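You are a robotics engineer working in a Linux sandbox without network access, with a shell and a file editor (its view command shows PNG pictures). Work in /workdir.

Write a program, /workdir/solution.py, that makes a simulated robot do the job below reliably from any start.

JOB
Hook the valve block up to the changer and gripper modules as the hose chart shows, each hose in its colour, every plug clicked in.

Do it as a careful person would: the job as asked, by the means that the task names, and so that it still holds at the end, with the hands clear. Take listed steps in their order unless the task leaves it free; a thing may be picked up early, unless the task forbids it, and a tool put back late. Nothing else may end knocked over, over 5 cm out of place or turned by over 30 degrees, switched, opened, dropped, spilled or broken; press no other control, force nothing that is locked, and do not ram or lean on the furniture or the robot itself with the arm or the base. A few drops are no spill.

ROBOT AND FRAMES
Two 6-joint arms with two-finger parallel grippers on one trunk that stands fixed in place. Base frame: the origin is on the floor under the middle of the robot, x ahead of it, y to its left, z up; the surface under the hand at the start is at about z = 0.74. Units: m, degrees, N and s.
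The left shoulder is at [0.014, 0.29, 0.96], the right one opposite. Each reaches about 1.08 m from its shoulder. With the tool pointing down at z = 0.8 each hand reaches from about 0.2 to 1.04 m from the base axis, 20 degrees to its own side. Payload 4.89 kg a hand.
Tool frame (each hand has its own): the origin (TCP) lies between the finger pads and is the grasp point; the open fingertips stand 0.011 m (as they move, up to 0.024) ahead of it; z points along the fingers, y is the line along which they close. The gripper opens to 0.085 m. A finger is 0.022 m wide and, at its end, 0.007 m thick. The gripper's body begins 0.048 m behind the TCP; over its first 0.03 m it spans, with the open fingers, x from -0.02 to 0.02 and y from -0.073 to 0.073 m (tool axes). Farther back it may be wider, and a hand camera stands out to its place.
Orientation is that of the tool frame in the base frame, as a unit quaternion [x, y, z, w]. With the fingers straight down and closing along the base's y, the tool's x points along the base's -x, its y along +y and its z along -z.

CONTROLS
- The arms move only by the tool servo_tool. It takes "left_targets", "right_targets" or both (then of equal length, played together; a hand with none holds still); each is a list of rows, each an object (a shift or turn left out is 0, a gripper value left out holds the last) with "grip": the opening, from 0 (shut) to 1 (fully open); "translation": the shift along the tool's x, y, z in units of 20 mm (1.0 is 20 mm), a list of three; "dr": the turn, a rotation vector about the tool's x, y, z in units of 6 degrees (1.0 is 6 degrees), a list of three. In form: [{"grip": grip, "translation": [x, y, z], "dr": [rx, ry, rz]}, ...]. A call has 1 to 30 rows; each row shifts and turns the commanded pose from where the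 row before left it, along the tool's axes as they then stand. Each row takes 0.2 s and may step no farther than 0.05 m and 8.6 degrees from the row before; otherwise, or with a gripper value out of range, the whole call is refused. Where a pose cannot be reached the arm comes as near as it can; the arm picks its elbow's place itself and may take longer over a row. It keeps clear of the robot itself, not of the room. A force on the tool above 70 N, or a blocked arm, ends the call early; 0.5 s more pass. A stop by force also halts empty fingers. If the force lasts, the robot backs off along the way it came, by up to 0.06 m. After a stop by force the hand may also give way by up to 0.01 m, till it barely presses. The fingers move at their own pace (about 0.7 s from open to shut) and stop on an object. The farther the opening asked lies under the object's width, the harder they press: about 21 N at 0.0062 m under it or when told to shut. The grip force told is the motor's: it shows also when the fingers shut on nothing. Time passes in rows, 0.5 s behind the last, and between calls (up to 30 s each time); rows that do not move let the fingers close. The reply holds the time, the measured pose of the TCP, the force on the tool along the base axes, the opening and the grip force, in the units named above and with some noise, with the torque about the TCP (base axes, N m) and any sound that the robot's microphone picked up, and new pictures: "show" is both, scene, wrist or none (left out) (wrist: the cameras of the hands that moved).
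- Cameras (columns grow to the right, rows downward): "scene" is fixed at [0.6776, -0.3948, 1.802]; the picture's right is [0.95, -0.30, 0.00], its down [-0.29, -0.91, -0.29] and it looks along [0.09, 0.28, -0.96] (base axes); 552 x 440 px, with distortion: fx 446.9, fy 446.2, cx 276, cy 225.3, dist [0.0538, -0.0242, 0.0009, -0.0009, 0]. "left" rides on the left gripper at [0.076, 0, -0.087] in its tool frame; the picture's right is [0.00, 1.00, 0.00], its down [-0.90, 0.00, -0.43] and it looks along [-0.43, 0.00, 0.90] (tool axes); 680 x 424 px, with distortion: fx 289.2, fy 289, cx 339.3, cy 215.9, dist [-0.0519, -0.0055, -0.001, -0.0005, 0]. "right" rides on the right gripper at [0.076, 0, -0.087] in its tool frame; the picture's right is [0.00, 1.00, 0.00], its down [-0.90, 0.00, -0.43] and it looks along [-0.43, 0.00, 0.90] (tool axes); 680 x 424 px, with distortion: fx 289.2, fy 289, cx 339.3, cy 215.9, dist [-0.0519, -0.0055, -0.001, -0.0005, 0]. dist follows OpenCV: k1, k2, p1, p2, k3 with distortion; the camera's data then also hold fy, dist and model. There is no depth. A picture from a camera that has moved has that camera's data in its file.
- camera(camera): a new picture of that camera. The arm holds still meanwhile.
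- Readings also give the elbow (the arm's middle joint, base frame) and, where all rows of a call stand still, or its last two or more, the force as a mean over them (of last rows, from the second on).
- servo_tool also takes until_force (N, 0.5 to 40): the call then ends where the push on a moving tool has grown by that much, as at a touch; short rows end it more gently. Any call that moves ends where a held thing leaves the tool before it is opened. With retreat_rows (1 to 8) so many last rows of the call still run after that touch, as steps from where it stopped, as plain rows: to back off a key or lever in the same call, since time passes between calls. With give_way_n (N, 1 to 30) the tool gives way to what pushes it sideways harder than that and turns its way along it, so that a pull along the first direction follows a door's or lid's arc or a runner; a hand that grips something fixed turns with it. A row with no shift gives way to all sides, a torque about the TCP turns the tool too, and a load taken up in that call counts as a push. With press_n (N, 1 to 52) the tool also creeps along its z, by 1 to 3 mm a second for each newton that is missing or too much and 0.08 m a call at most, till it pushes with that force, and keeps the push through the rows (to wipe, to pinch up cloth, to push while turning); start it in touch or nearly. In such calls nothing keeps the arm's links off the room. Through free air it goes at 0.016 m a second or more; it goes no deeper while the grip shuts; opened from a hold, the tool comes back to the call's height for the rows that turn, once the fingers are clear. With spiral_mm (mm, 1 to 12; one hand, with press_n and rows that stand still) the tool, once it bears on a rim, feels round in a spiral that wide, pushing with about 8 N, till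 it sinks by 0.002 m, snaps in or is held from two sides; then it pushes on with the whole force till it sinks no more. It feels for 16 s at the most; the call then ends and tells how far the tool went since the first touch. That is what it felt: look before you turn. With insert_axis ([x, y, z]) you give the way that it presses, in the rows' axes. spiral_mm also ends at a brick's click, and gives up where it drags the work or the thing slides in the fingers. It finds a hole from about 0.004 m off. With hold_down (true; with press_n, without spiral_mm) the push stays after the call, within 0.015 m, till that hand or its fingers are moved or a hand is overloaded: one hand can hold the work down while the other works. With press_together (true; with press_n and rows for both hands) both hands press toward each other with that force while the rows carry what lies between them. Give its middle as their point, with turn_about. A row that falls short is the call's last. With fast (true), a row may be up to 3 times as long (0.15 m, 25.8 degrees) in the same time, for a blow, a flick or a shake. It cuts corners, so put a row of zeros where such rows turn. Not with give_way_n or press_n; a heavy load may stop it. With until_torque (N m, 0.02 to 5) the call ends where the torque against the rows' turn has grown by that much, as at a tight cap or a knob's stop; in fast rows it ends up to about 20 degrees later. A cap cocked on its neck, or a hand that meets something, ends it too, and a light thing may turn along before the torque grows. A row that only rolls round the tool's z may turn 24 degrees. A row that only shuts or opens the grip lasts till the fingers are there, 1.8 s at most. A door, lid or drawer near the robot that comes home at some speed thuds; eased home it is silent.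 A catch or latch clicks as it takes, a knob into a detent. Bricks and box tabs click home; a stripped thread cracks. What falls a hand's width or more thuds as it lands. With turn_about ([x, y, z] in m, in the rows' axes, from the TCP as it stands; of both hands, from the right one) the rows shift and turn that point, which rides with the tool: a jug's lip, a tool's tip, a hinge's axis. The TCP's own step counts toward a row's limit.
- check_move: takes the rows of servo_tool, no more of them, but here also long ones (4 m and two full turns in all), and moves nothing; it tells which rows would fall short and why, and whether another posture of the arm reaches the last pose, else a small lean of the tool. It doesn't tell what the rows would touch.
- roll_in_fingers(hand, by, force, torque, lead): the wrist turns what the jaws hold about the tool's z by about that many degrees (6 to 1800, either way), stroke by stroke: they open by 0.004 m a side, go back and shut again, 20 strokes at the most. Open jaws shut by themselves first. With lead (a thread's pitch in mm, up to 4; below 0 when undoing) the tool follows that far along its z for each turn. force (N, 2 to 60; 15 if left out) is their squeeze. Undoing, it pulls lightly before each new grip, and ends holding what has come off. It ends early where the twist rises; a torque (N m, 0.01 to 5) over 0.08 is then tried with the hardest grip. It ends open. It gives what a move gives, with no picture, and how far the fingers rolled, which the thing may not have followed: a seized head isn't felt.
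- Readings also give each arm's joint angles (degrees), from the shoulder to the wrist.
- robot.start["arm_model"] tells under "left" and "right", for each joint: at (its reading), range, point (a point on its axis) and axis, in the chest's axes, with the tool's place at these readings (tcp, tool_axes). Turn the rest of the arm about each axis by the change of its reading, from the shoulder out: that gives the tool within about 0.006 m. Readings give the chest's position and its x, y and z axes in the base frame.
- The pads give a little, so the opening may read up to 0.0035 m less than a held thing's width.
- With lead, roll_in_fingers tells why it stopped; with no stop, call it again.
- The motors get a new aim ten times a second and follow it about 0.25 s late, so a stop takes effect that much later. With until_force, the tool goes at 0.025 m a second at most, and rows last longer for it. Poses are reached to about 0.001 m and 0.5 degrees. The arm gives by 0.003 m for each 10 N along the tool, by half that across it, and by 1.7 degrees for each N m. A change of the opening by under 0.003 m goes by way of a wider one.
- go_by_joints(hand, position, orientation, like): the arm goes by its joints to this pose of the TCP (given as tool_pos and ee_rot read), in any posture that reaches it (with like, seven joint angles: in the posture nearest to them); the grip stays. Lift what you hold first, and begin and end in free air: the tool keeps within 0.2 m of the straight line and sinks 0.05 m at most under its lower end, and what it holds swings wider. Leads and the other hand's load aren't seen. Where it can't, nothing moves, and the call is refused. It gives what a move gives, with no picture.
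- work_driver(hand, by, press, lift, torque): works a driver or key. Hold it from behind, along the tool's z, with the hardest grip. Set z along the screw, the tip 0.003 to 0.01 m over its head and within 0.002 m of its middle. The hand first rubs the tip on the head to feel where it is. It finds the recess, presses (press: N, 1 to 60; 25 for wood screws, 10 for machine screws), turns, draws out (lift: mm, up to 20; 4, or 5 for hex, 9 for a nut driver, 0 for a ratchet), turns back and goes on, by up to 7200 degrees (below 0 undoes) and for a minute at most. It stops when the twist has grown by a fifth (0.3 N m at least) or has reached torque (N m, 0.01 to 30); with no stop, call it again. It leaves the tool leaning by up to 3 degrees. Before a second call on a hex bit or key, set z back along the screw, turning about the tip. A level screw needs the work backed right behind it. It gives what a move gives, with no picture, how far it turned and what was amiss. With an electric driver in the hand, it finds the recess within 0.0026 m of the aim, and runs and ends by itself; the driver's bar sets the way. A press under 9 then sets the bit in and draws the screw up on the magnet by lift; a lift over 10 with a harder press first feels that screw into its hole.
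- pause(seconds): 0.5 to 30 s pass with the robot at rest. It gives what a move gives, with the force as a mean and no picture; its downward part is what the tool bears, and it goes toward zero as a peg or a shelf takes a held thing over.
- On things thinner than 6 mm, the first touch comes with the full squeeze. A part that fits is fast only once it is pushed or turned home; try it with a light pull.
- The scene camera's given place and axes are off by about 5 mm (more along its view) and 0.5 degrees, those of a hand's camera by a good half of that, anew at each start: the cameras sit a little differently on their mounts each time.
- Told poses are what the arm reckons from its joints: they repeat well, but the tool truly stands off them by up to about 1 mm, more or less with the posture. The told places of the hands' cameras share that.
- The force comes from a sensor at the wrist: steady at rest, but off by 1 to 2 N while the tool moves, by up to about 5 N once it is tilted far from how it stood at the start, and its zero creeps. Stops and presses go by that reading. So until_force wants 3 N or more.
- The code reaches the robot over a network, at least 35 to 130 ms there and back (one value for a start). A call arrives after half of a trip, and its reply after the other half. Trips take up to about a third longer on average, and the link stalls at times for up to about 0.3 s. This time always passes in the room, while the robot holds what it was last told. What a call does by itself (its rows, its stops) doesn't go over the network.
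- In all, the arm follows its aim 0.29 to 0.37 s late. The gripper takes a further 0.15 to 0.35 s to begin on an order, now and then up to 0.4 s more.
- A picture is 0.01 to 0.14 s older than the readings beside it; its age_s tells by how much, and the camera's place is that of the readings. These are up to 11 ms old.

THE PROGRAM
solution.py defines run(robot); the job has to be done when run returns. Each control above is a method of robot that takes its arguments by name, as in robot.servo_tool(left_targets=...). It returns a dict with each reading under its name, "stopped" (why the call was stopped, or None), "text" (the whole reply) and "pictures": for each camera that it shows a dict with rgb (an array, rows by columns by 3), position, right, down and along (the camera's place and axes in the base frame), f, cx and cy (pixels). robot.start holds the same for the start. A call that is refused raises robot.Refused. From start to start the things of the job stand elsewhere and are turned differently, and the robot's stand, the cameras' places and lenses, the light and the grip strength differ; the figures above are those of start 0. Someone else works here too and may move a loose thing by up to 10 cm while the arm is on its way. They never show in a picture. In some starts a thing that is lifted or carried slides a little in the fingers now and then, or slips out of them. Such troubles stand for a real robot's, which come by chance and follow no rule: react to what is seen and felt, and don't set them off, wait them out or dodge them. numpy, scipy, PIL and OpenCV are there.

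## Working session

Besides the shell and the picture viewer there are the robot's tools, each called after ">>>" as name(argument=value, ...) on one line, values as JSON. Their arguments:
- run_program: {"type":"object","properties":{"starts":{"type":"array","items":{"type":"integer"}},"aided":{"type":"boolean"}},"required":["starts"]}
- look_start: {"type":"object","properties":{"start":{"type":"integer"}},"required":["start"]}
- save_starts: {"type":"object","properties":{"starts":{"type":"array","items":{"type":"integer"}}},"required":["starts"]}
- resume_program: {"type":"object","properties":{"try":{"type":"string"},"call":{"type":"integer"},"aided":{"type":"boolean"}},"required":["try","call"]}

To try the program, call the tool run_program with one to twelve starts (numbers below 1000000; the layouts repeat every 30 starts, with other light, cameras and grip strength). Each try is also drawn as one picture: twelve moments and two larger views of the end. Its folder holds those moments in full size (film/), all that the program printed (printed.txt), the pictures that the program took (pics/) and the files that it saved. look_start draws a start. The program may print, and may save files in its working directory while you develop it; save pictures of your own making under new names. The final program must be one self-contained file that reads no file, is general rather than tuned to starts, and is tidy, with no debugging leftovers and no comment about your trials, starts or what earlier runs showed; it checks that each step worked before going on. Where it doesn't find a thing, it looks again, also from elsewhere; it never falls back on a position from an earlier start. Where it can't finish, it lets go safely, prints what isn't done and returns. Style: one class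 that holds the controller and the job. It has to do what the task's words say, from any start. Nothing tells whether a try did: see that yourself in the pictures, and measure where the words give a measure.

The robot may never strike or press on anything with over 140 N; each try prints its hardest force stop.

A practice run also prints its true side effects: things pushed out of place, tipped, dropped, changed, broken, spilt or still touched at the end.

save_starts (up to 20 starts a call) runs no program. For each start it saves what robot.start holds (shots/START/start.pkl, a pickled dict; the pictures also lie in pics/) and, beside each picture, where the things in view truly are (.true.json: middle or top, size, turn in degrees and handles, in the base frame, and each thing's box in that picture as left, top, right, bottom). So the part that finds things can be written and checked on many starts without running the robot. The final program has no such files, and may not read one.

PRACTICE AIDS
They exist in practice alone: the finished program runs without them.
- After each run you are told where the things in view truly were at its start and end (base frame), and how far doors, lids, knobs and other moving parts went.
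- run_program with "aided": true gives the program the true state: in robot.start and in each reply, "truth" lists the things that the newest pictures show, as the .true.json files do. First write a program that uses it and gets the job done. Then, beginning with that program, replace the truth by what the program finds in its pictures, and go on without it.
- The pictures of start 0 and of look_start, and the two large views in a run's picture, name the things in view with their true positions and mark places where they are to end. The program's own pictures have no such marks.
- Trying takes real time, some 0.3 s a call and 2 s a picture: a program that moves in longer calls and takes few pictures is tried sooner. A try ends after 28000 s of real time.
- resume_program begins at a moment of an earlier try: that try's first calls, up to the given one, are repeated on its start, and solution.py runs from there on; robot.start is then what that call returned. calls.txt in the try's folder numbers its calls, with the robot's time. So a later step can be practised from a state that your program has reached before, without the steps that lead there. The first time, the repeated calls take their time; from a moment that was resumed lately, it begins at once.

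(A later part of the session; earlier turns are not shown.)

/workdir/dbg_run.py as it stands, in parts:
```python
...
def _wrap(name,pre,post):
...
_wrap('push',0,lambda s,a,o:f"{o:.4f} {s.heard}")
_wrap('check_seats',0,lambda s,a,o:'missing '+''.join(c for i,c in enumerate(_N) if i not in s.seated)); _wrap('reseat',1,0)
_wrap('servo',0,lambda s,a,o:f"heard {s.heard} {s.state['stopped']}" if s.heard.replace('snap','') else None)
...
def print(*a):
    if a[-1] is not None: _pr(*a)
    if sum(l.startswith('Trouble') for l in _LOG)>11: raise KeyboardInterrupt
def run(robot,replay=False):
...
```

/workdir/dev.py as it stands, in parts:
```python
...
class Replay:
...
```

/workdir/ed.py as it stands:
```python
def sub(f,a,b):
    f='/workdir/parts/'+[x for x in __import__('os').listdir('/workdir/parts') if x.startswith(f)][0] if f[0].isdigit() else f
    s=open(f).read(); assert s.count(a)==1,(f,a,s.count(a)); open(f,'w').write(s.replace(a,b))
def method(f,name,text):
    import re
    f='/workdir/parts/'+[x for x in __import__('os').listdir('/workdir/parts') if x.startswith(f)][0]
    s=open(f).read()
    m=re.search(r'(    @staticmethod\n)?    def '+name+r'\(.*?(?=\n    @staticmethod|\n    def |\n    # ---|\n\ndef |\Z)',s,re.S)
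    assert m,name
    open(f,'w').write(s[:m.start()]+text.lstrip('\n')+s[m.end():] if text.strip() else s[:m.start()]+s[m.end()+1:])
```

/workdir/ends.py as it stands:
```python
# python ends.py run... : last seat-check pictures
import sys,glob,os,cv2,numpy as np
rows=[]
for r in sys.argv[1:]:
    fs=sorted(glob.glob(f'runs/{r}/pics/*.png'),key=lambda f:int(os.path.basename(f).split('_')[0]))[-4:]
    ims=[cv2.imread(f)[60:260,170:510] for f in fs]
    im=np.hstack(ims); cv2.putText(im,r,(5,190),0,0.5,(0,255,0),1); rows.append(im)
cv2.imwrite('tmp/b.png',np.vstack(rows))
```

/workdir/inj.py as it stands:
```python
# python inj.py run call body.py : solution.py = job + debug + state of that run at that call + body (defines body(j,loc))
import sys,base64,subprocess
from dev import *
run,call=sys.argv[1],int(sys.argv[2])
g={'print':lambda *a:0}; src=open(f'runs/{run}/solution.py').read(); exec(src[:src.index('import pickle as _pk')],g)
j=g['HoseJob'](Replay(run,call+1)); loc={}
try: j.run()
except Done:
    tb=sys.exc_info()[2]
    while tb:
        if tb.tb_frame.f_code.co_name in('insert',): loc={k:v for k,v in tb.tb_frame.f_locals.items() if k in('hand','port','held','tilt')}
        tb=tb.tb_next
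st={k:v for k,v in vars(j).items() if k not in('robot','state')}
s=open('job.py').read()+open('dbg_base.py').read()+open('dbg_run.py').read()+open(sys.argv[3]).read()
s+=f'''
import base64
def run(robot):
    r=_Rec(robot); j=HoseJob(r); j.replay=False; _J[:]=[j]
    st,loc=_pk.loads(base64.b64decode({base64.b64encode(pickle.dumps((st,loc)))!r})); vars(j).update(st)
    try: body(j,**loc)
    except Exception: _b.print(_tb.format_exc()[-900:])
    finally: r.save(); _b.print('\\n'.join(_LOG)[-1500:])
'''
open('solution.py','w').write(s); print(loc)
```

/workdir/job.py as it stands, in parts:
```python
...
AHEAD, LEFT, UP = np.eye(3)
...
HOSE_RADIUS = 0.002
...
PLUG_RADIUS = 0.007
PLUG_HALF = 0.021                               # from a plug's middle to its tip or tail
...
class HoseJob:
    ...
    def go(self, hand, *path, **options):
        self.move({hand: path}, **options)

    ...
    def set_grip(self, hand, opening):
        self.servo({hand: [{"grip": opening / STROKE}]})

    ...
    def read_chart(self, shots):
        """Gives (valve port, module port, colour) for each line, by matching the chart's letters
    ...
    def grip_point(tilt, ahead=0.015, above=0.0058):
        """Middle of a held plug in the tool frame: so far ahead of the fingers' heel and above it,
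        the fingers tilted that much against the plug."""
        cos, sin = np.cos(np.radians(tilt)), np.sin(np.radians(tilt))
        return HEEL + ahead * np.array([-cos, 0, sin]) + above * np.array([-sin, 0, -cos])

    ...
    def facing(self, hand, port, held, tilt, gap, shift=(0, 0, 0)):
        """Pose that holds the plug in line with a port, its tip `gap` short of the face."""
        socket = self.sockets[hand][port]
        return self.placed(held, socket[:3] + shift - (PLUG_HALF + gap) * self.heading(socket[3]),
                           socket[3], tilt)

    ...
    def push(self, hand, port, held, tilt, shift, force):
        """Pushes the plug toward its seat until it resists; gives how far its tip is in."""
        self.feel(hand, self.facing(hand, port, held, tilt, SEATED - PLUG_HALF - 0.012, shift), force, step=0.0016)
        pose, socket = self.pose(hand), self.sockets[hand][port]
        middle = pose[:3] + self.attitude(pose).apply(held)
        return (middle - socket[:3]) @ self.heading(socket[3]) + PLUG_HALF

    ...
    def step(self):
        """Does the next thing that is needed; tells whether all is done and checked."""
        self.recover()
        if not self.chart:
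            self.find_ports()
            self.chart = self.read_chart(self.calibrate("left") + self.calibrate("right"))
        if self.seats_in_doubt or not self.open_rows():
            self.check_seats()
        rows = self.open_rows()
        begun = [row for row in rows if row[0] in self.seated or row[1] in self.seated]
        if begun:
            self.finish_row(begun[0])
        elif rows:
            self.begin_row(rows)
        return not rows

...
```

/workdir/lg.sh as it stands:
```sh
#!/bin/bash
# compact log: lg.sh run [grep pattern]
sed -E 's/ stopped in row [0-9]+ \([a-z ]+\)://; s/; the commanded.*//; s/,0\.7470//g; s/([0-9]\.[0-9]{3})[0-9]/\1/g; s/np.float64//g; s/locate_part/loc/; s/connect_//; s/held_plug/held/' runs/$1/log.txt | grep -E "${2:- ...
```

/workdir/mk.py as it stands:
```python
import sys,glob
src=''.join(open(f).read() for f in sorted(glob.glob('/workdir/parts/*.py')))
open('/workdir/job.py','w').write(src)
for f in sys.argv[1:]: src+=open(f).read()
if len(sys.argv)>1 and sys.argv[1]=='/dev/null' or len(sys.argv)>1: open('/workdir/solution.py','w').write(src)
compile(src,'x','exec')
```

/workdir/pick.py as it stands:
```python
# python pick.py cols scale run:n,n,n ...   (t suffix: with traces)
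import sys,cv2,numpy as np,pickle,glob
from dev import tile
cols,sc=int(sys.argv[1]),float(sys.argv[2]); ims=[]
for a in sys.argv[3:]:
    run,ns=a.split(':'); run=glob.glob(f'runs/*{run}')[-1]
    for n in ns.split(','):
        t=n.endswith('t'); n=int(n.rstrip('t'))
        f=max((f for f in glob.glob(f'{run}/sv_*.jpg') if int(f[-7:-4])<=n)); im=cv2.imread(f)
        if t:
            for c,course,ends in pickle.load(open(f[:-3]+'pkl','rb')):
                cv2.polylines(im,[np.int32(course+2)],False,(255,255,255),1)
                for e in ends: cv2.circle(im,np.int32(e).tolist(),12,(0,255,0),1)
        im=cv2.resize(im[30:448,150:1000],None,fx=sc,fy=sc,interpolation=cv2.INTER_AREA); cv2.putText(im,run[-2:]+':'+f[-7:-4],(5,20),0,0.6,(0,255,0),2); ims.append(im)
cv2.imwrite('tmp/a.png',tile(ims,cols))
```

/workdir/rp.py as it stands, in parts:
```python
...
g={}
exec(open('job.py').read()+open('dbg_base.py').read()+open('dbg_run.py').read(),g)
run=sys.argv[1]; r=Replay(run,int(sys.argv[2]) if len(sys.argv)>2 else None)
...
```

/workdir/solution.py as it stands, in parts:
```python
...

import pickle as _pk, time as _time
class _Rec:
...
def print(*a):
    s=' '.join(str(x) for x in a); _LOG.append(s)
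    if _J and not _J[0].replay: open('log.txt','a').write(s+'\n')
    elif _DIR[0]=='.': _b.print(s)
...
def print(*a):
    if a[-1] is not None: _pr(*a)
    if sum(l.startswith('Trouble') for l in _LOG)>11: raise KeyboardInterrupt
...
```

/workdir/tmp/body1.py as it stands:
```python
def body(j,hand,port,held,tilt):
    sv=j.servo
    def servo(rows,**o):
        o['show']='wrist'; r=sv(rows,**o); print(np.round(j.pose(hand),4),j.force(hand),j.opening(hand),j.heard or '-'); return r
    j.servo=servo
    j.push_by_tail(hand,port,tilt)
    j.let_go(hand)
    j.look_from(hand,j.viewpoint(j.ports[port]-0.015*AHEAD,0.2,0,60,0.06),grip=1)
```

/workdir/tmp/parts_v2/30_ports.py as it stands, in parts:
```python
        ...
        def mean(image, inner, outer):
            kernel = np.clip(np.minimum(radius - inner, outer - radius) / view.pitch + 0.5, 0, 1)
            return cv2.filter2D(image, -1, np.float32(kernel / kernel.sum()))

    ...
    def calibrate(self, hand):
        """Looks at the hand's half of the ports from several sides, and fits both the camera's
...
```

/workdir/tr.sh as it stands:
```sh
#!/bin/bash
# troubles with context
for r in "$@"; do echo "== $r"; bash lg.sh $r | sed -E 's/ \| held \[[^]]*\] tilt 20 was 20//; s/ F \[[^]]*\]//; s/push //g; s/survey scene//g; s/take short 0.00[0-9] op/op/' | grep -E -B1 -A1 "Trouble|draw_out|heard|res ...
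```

```bash
cd /workdir; python - <<'E'
from ed import *
method('60','push_by_tail','''
    def push_by_tail(self, hand, port, tilt):
        """Pushes home a plug whose tip is in, from behind, with its hose between the fingers.
        The hand aims upward, since the arm sags under the load and a drooping plug jams."""
        behind = self.grip_point(tilt, 0.0185 + PLUG_HALF, 0.016)
        self.holder = None
        self.set_grip(hand, 2 * PLUG_RADIUS + 0.006)
        self.go(hand, self.facing(hand, port, behind, tilt, -0.001), step=0.008)
        self.set_grip(hand, 2 * HOSE_RADIUS + 0.002)
        self.push(hand, port, behind, tilt, 0.011 * UP, 20)
''')
E
python mk.py; python inj.py 013_start40 262 tmp/body1.py; python pick.py 2 0.8 013_start37:282,303 013_start39:283,304
```

```text
{'hand': 'left', 'port': 3, 'held': array([-0.0054,  0.    ,  0.0234]), 'tilt': np.float64(20.0)}
```

>>> resume_program(try="013_start40", call=262)

```text
start 40: the program ran to its end; ended at 806 s after 7 calls; force stops 0; side effects: none; picture: runs/018_start40/film.png
truly, at the start (base frame, m): blue hose middle [0.727, -0.01, 0.743]; blue plug middle [0.852, 0.031, 0.747], turned -82.0 degrees; blue plug middle [0.859, -0.013, 0.747], turned -82.0 degrees; red hose middle [0.662, 0.176, 0.744]; red plug middle [0.792, 0.189, 0.747], turned -95.0 degrees; red plug middle [0.79, 0.145, 0.747], turned -94.0 degrees; yellow hose middle [0.646, 0.388, 0.743]; yellow plug middle [0.776, 0.372, 0.747], turned -107.0 degrees; yellow plug middle [0.764, 0.329, 0.747], turned -107.0 degrees; blue hose middle [0.709, -0.373, 0.743]; blue plug middle [0.84, -0.355, 0.747], turned -92.0 degrees; blue plug middle [0.838, -0.399, 0.747], turned -92.0 degrees; red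 hose middle [0.651, 0.026, 0.745]; red plug middle [0.783, 0.044, 0.747], turned -91.0 degrees; red plug middle [0.778, -0.002, 0.747], turned -91.0 degrees; yellow hose middle [0.733, 0.197, 0.743]
truly, at the end (base frame, m): blue hose middle [0.727, -0.01, 0.743]; blue plug middle [0.852, 0.031, 0.747], turned -82.0 degrees; blue plug middle [0.859, -0.011, 0.747], turned -81.0 degrees; red hose middle [0.775, 0.223, 0.759]; red plug middle [0.894, 0.324, 0.78], turned -90.0 degrees; red plug middle [0.894, 0.12, 0.78], turned -90.0 degrees; yellow hose middle [0.715, 0.159, 0.751]; yellow plug middle [0.893, 0.219, 0.78], turned -88.0 degrees; yellow plug middle [0.689, -0.027, 0.747], turned -167.0 degrees; blue hose middle [0.709, -0.373, 0.743]; blue plug middle [0.839, -0.355, 0.747], turned -92.0 degrees; blue plug middle [0.838, -0.399, 0.747], turned -92.0 degrees; red hose middle [0.78, -0.1, 0.762]; red plug middle [0.894, -0.225, 0.78], turned 90.0 degrees; red plug middle [0.894, 0.015, 0.78], turned 90.0 degrees; yellow hose middle [0.771, -0.107, 0.761]
[ 0.8862  0.2188  0.8023 -0.0632 19.9228  0.3601] [-0.9 -2.2  0. ] 0.0199 -
[ 0.8463  0.2194  0.7908  0.4379 20.6205  0.1532] [-0.7 -2.5  0.4] 0.0199 -
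[ 0.8463  0.2193  0.7909  0.4379 20.6205  0.1532] [-0.6 -2.1  0.1] 0.0061 -
[ 0.8546  0.2192  0.7958  0.24   19.8101 -0.0419] [-4.8 -2.2  1. ] 0.0061 snap
  [4] push 0.0093 snap
[ 0.8552  0.2197  0.7959  0.0557 20.2817  0.3394] [-1.  -2.6 -0.2] 0.0231 -
[ 0.8242  0.2195  0.8794  0.0766 20.6201  0.219 ] [-0.5 -2.8 -0.5] 0.0231 -
[ 0.8872  0.2798  0.8932  0.2002 18.1899  0.2002] [-0.7 -2.5  0. ] 0.0853 -
```

View /workdir/tmp/a.png

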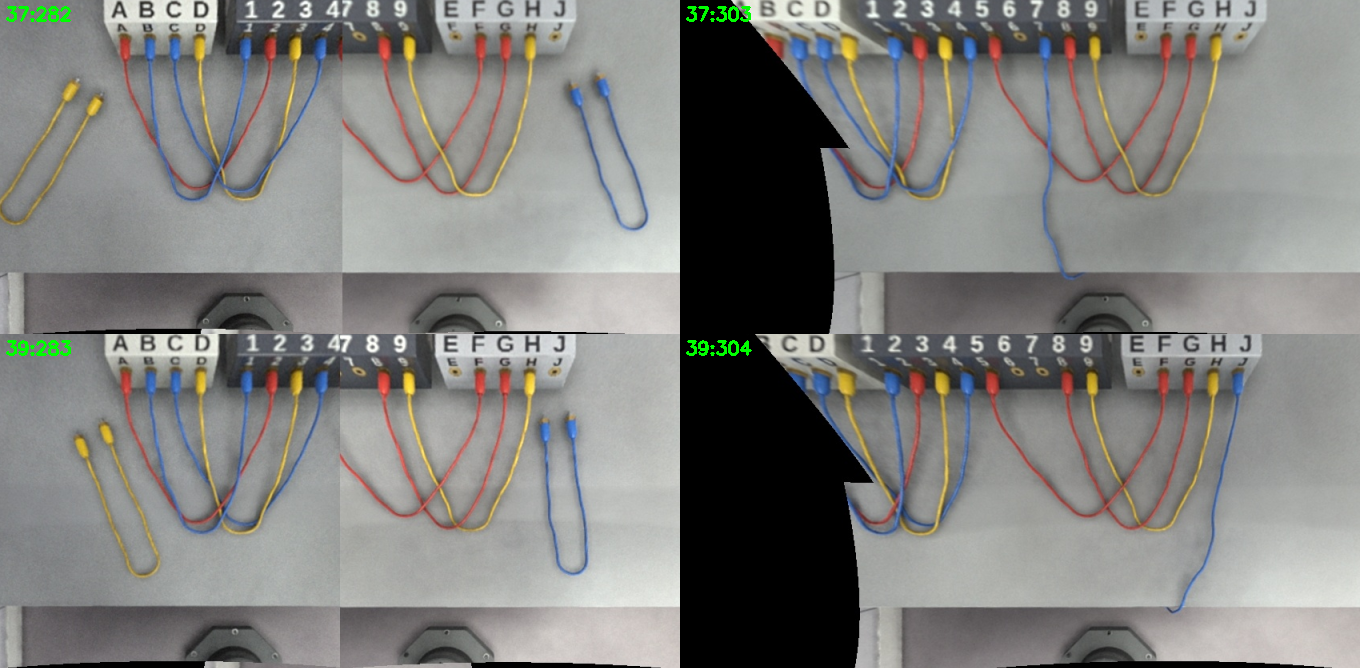

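```bash
cd /workdir; cat > t_sock.py <<'E'
from dev import *
for run in sys.argv[1:]:
    g={'print':lambda *a:0}; src=open(f'runs/{run}/solution.py').read(); exec(src[:src.index('import pickle as _pk')],g)
    j=g['HoseJob'](Replay(run,21))
    try: j.run()
    except Done: pass
    L,R=j.sockets['left'],j.sockets['right']; d=(L-R)*[1000,1000,1000,1]
    print(run[-2:],'L-R at A,5,E,J:',*[np.round(d[k],1) for k in(0,8,13,17)],'z',np.round((np.array([L[0,2],L[8,2],L[13,2],R[3,2],R[8,2],R[17,2]])-0.78)*1000,1))
E
python t_sock.py 013_start3{5,6,7,8,9} 013_start4{0,1,2,3,5,6,7}; for r in runs/01[123]_*; do bash lg.sh $(basename $r) | grep -E '\| push -?0.00[012]' | sed -E "s/^/${r: -2} /; s/ F \[[^]]*\]//; s/push //g; s/survey scene.*//g; s/take short 0.00[0-9] op/op/; s/loc [RYB]\([0-9., -]*y-?[0-9]+/(/" | cut -c1-220; done
```

```text
35 L-R at A,5,E,J: [ 0.  -0.1  0.  -0. ] [-0.6  0.9  0.   0.1] [-2.1 -2.3 -4.7  0.1] [-1.8 -2.1 -4.7  0.1] z [-1.1 -1.4 -6.  -1.1 -1.4 -1.3]
36 L-R at A,5,E,J: [ 0.  -0.2  0.  -0. ] [ 0.5 -0.1 -2.  -0.1] [-2.  -5.1 -3.2 -0.1] [-2.3 -4.6 -3.2 -0.1] z [-1.9 -1.8 -3.4 -1.9  0.2 -0.2]
37 L-R at A,5,E,J: [-0.1 -0.1  0.   0.1] [-0.7  0.4 -0.6  0.1] [-0.1  1.8 -1.8  0. ] [-0.   2.1 -1.8  0. ] z [-0.7 -0.8 -2.1 -0.7 -0.2 -0.3]
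38 L-R at A,5,E,J: [-0.  -0.1  0.   0. ] [-0.4  0.7  0.4 -0. ] [-0.4 -3.4 -0.5 -0.1] [-0.6 -3.1 -0.5 -0.1] z [-0.1 -0.2 -1.2 -0.1 -0.6 -0.6]
39 L-R at A,5,E,J: [ 0.  -0.1  0.  -0. ] [ 1.5 -0.7  1.6 -0.1] [ 0.5 -1.2 -0.8 -0. ] [ 0.4 -1.  -0.8 -0. ] z [ 0.5  0.6 -1.8  0.5 -0.9 -1.1]
40 L-R at A,5,E,J: [-0.  -0.1  0.   0. ] [-0.5 -0.5 -0.9 -0. ] [ 1.2 -2.5  0.5 -0. ] [ 1.2 -2.3  0.5 -0. ] z [-0.7 -0.6  0.8 -0.7  0.3  0.2]
41 L-R at A,5,E,J: [-0.  0.  0.  0.] [-0.5 -0.6 -1.3  0.1] [-1.4 -3.8 -2.7 -0. ] [-1.4 -3.9 -2.7 -0. ] z [-0.3 -0.5 -2.3 -0.3  0.8  0.4]
42 L-R at A,5,E,J: [-0.   0.1  0.   0. ] [-0.  -1.1  0.7  0.1] [-0.9  2.  -1.9 -0.1] [-1.1  1.9 -1.9 -0.1] z [-0.6 -0.6 -3.5 -0.6 -1.3 -1.6]
43 L-R at A,5,E,J: [ 0.1 -0.1  0.  -0.1] [-2.1  0.5  0.1 -0.1] [-1.8  4.7  2.3  0. ] [-1.7  4.9  2.3  0. ] z [-1.3 -1.1  1.  -1.3 -1.2 -1.3]
45 L-R at A,5,E,J: [-0.   0.1  0.   0.1] [-0.1  0.1  0.2  0. ] [ 1.  -0.1  1.   0. ] [ 1.1 -0.3  1.   0. ] z [-0.1 -0.2  0.4 -0.1 -0.4 -0.6]
46 L-R at A,5,E,J: [-0.1 -0.   0.   0.1] [ 0.9 -0.4  0.1 -0. ] [ 0.5 -2.8 -0.3 -0.1] [ 0.3 -2.8 -0.3 -0.1] z [-0.1 -0.2 -0.9 -0.1 -0.3 -0.6]
47 L-R at A,5,E,J: [ 0.  -0.2  0.  -0. ] [-0.8  0.8 -1.1 -0.1] [-0.2  3.2 -0.4 -0. ] [-0.3  3.7 -0.4 -0. ] z [-1.  -1.2 -0.7 -1.  -0.1 -0.3]
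t0 [59] first right Y(0.742,-0.336 y-32 s0.77) H 1 | ( p6 s0.73) | op 0.014 | held [-0.000,-0.0,-0.000] tilt 20 was 20 | 0.001  | -0.000  | 0.006  | 0.009 snap | 
t0 [329] first left Y(0.953,0.393 y1 s0.68) D -1 | ( p5 s0.76) | op 0.014 | held [-0.001,0.0,-0.000] tilt 20 was 20 | 0.001  | -0.000  | 0.006  | 0.014 snap | 
14 [99] first right Y(0.825,-0.407 y4 s0.78) E 1 | ( p6 s0.81) | op 0.014 | held [-0.0,-0.0,-0.0] tilt 20 was 20 | 0.001  | -0.000  | 0.005  | 0.009 snap | 
14 [124] second right Y(0.673,-0.093 y108 s0.73) 6 from E | ( p10 s0.75) | op 0.014 | held [-0.000,0.0,-0.000] tilt 20 was 20 | 0.000  | 0.000  | 0.007  | 0.009 snap | 
14 [351] second right Y(0.693,-0.107 y-121 s0.75) 3 from D | ( p-25 s0.66) | op 0.014 | held [0.002,-0.0,0.001] tilt 20 was 20 | 0.001  | 0.000  | -0.000  | 0.005  | 0.009 snap | check_seats missing 
31 [181] first right R(0.835,-0.088 y-62 s0.86) 5 -1 | ( p2 s0.85) | op 0.014 | held [0.000,-0.0,0.000] tilt 20 was 20 | 0.002  | 0.000  | 0.000  | 0.001  | held [0.003,-0.0,0.002] tilt 40 was 20 | 0.002  | -0.000  | -0.
32 [184] second right Y(0.659,-0.032 y87 s0.83) 9 from H | ( p10 s0.84) | op 0.014 | held [-0.000,-0.0,-0.000] tilt 20 was 20 | 0.001  | 0.006  | 0.009 snap | 
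33 [158] second left Y(0.609,0.087 y-154 s0.80) 3 from D | ( p9 s0.66) | op 0.014 | held [-0.001,0.0,-0.001] tilt 20 was 20 | 0.002  | -0.000  | 0.000  | -0.000  | held [0.002,-0.0,0.001] tilt 33 was 20 | 0.004  | 0.006 
34 [118] second right Y(0.655,-0.173 y-88 s0.68) E from 6 | ( p12 s0.67) | op 0.014 | held [-0.001,0.0,-0.001] tilt 20 was 20 | 0.002  | 0.000  | 0.000  | 0.000  | held [0.004,0.000,0.003] tilt 36 was 20 | -0.002  | -0.0
35 [154] second left B(0.681,-0.013 y-84 s0.77) 4 from C | ( p-3 s0.80) | op 0.013 | held [0.000,-0.0,0.000] tilt 20 was 20 | 0.002  | -0.000  | -0.000  | -0.000  | held [0.000,0.000,0.000] tilt 26 was 20 | 0.005  | 0.00
38 [282] first left Y(0.899,0.424 y-1 s0.81) E 1 | ( p6 s0.83) | op 0.014 | held [0.000,-0.0,0.000] tilt 28 was 28 | 0.000  | 0.000  | 0.000  | 0.000  | held [0.002,0.0,0.001] tilt 35 was 28 | 0.000  | 0.001  | 0.001  | 
38 [322] first right Y(0.769,-0.149 y-3 s0.82) E 1 | ( p0 s0.77) | op 0.014 | held [-0.000,-0.0,-0.000] tilt 20 was 20 | 0.000  | 0.006  | 0.009 snap | 
39 [154] second left Y(0.677,-0.034 y-87 s0.73) 3 from D | ( p11 s0.77) | op 0.014 | held [-0.000,-0.0,-0.000] tilt 20 was 20 | 0.000  | 0.005  | 0.010 snap | 
40 [312] first left Y(0.753,0.013 y-56 s0.80) 3 1 | ( p4 s0.74) | op 0.014 | held [-0.000,0.0,-0.000] tilt 20 was 20 | 0.006  | 0.016  | 0.016  | 0.016  | 0.001  | 0.016  | 0.016  | held [0.014,0.0,0.010] tilt 16 was 20 
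43 [116] second right Y(0.689,-0.330 y-83 s0.76) E from 6 | ( p2 s0.79) | op 0.014 | held [-0.001,-0.0,-0.001] tilt 20 was 20 | -0.000  | 0.005  | 0.008 snap | 
43 [339] second left B(0.707,-0.259 y-76 s0.76) C from 4 | ( p-0 s0.75) | op 0.014 | held [0.000,0.0,0.000] tilt 20 was 20 | 0.001  | 0.005  | 0.006  | 0.001  | 0.001  | held [-0.000,0.0,-0.000] tilt 30 was 20 | 0.007  |
```

```bash
cd /workdir; python - <<'E'
from ed import *
s=open('parts/30_ports.py').read()
s=s.rstrip('\n')+'''

    def share_sockets(self):
        """Gives each hand the module that only the other has seen, set off as the valve block is."""
        left, right = self.sockets["left"], self.sockets["right"]
        offset = (left - right)[self.block == 1].mean(axis=0)
        left[self.block == 2] = right[self.block == 2] + offset
        right[self.block == 0] = left[self.block == 0] - offset
'''
open('parts/30_ports.py','w').write(s)
sub('70','''            self.chart = self.read_chart(self.calibrate("left") + self.calibrate("right"))
''','''            shots = self.calibrate("left") + self.calibrate("right")
            self.share_sockets()
            self.chart = self.read_chart(shots)
''')
sub('dbg_run.py',"for l in _LOG)>11","for l in _LOG)>24")
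sub('dbg_run.py',"_wrap('reseat',1,0)","_wrap('reseat',1,0); _wrap('push_by_tail',1,0)")
E
sed -i 's/Trouble|draw_out|heard|reseat|unseen/Trouble|draw_out|heard|reseat|unseen|by_tail/' tr.sh
python mk.py dbg_base.py dbg_run.py; python rp.py 013_start36 | tail -5; python t_plan.py | head -8; python ends.py 013_start42 013_start43 013_start45 013_start46 013_start47
```

```text
  [354] take short 0.0025 op 0.0139 F [ 3.5 -1.2  4.3]
  [356] held_plug [0.0014,0.0,0.001] tilt 20 was 20
  [358] push 0.0056 
  [359] push 0.0080 snap
  [366] check_seats missing 
0 mid -0.04 survey 2.8
   8G R r -1 [ 0.85 -0.11] 0.0 1.0s;   H9 Y r 1 [ 0.74 -0.34] 0.0 0.5s;   J7 B r 1 [ 0.8  -0.25] 0.0 0.3s
   5F R r -1 [0.85 0.08] 0.06 0.2s;   E6 Y r 1 [0.86 0.17] 0.11 0.2s;   A2 R l -1 [0.78 0.15] 0.0 0.2s
   D3 Y l -1 [0.95 0.39] 0.0 0.1s;   B1 B l -1 [ 0.81 -0.04] 0.18 0.1s;   4C B r -1 [ 0.9  -0.44] 0.3 0.0s
2 mid 0.02 survey 2.7
   2A R l 1 [0.8  0.16] 0.0 0.9s;   G8 R r 1 [0.84 0.08] 0.05 0.5s;   D3 Y l -1 [0.75 0.23] 0.0 0.4s
   C4 B l -1 [0.84 0.03] 0.0 0.3s;   B1 B l -1 [ 0.78 -0.16] 0.11 0.2s;   F5 R r 1 [ 0.84 -0.18] 0.0 0.2s
   H9 Y r 1 [ 0.81 -0.3 ] 0.0 0.2s;   7J B r -1 [ 0.75 -0.31] 0.0 0.1s;   6E Y l 1 [0.94 0.44] 0.59 0.0s
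```

View /workdir/tmp/b.png

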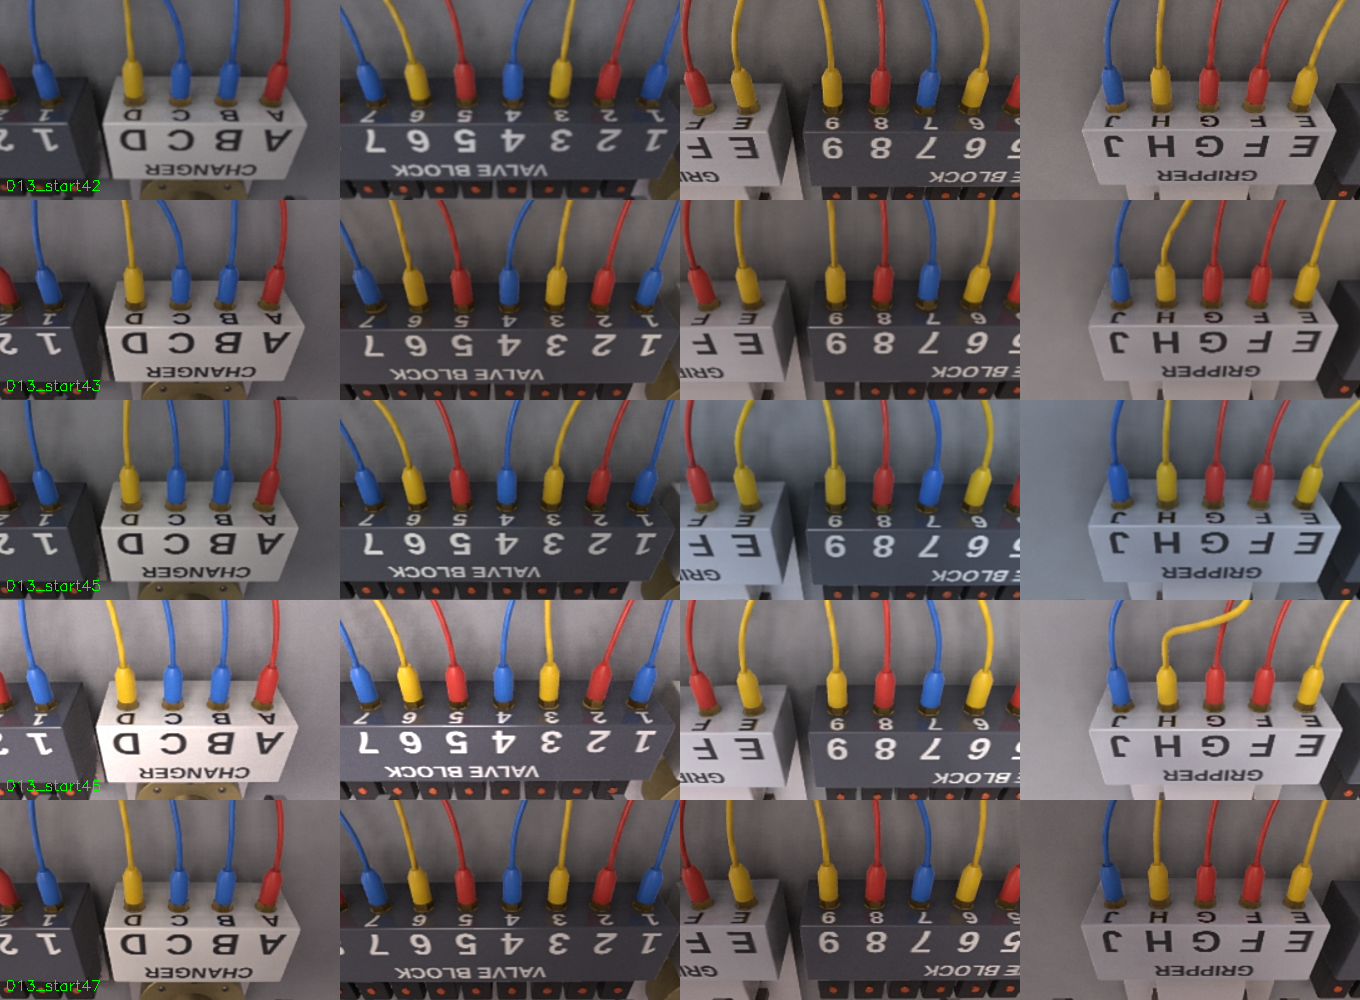

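```bash
cd /workdir; ls runs/013_start46 | grep -v '^sv_'; ls runs/013_start46/film
```

```text
calls.txt
film
film.png
log.pkl
log.txt
pics
printed.txt
solution.py
00_0s.png
01_38s.png
02_70s.png
03_124s.png
04_184s.png
05_275s.png
06_350s.png
07_498s.png
08_716s.png
09_950s.png
10_1057s.png
11_1191s.png
```

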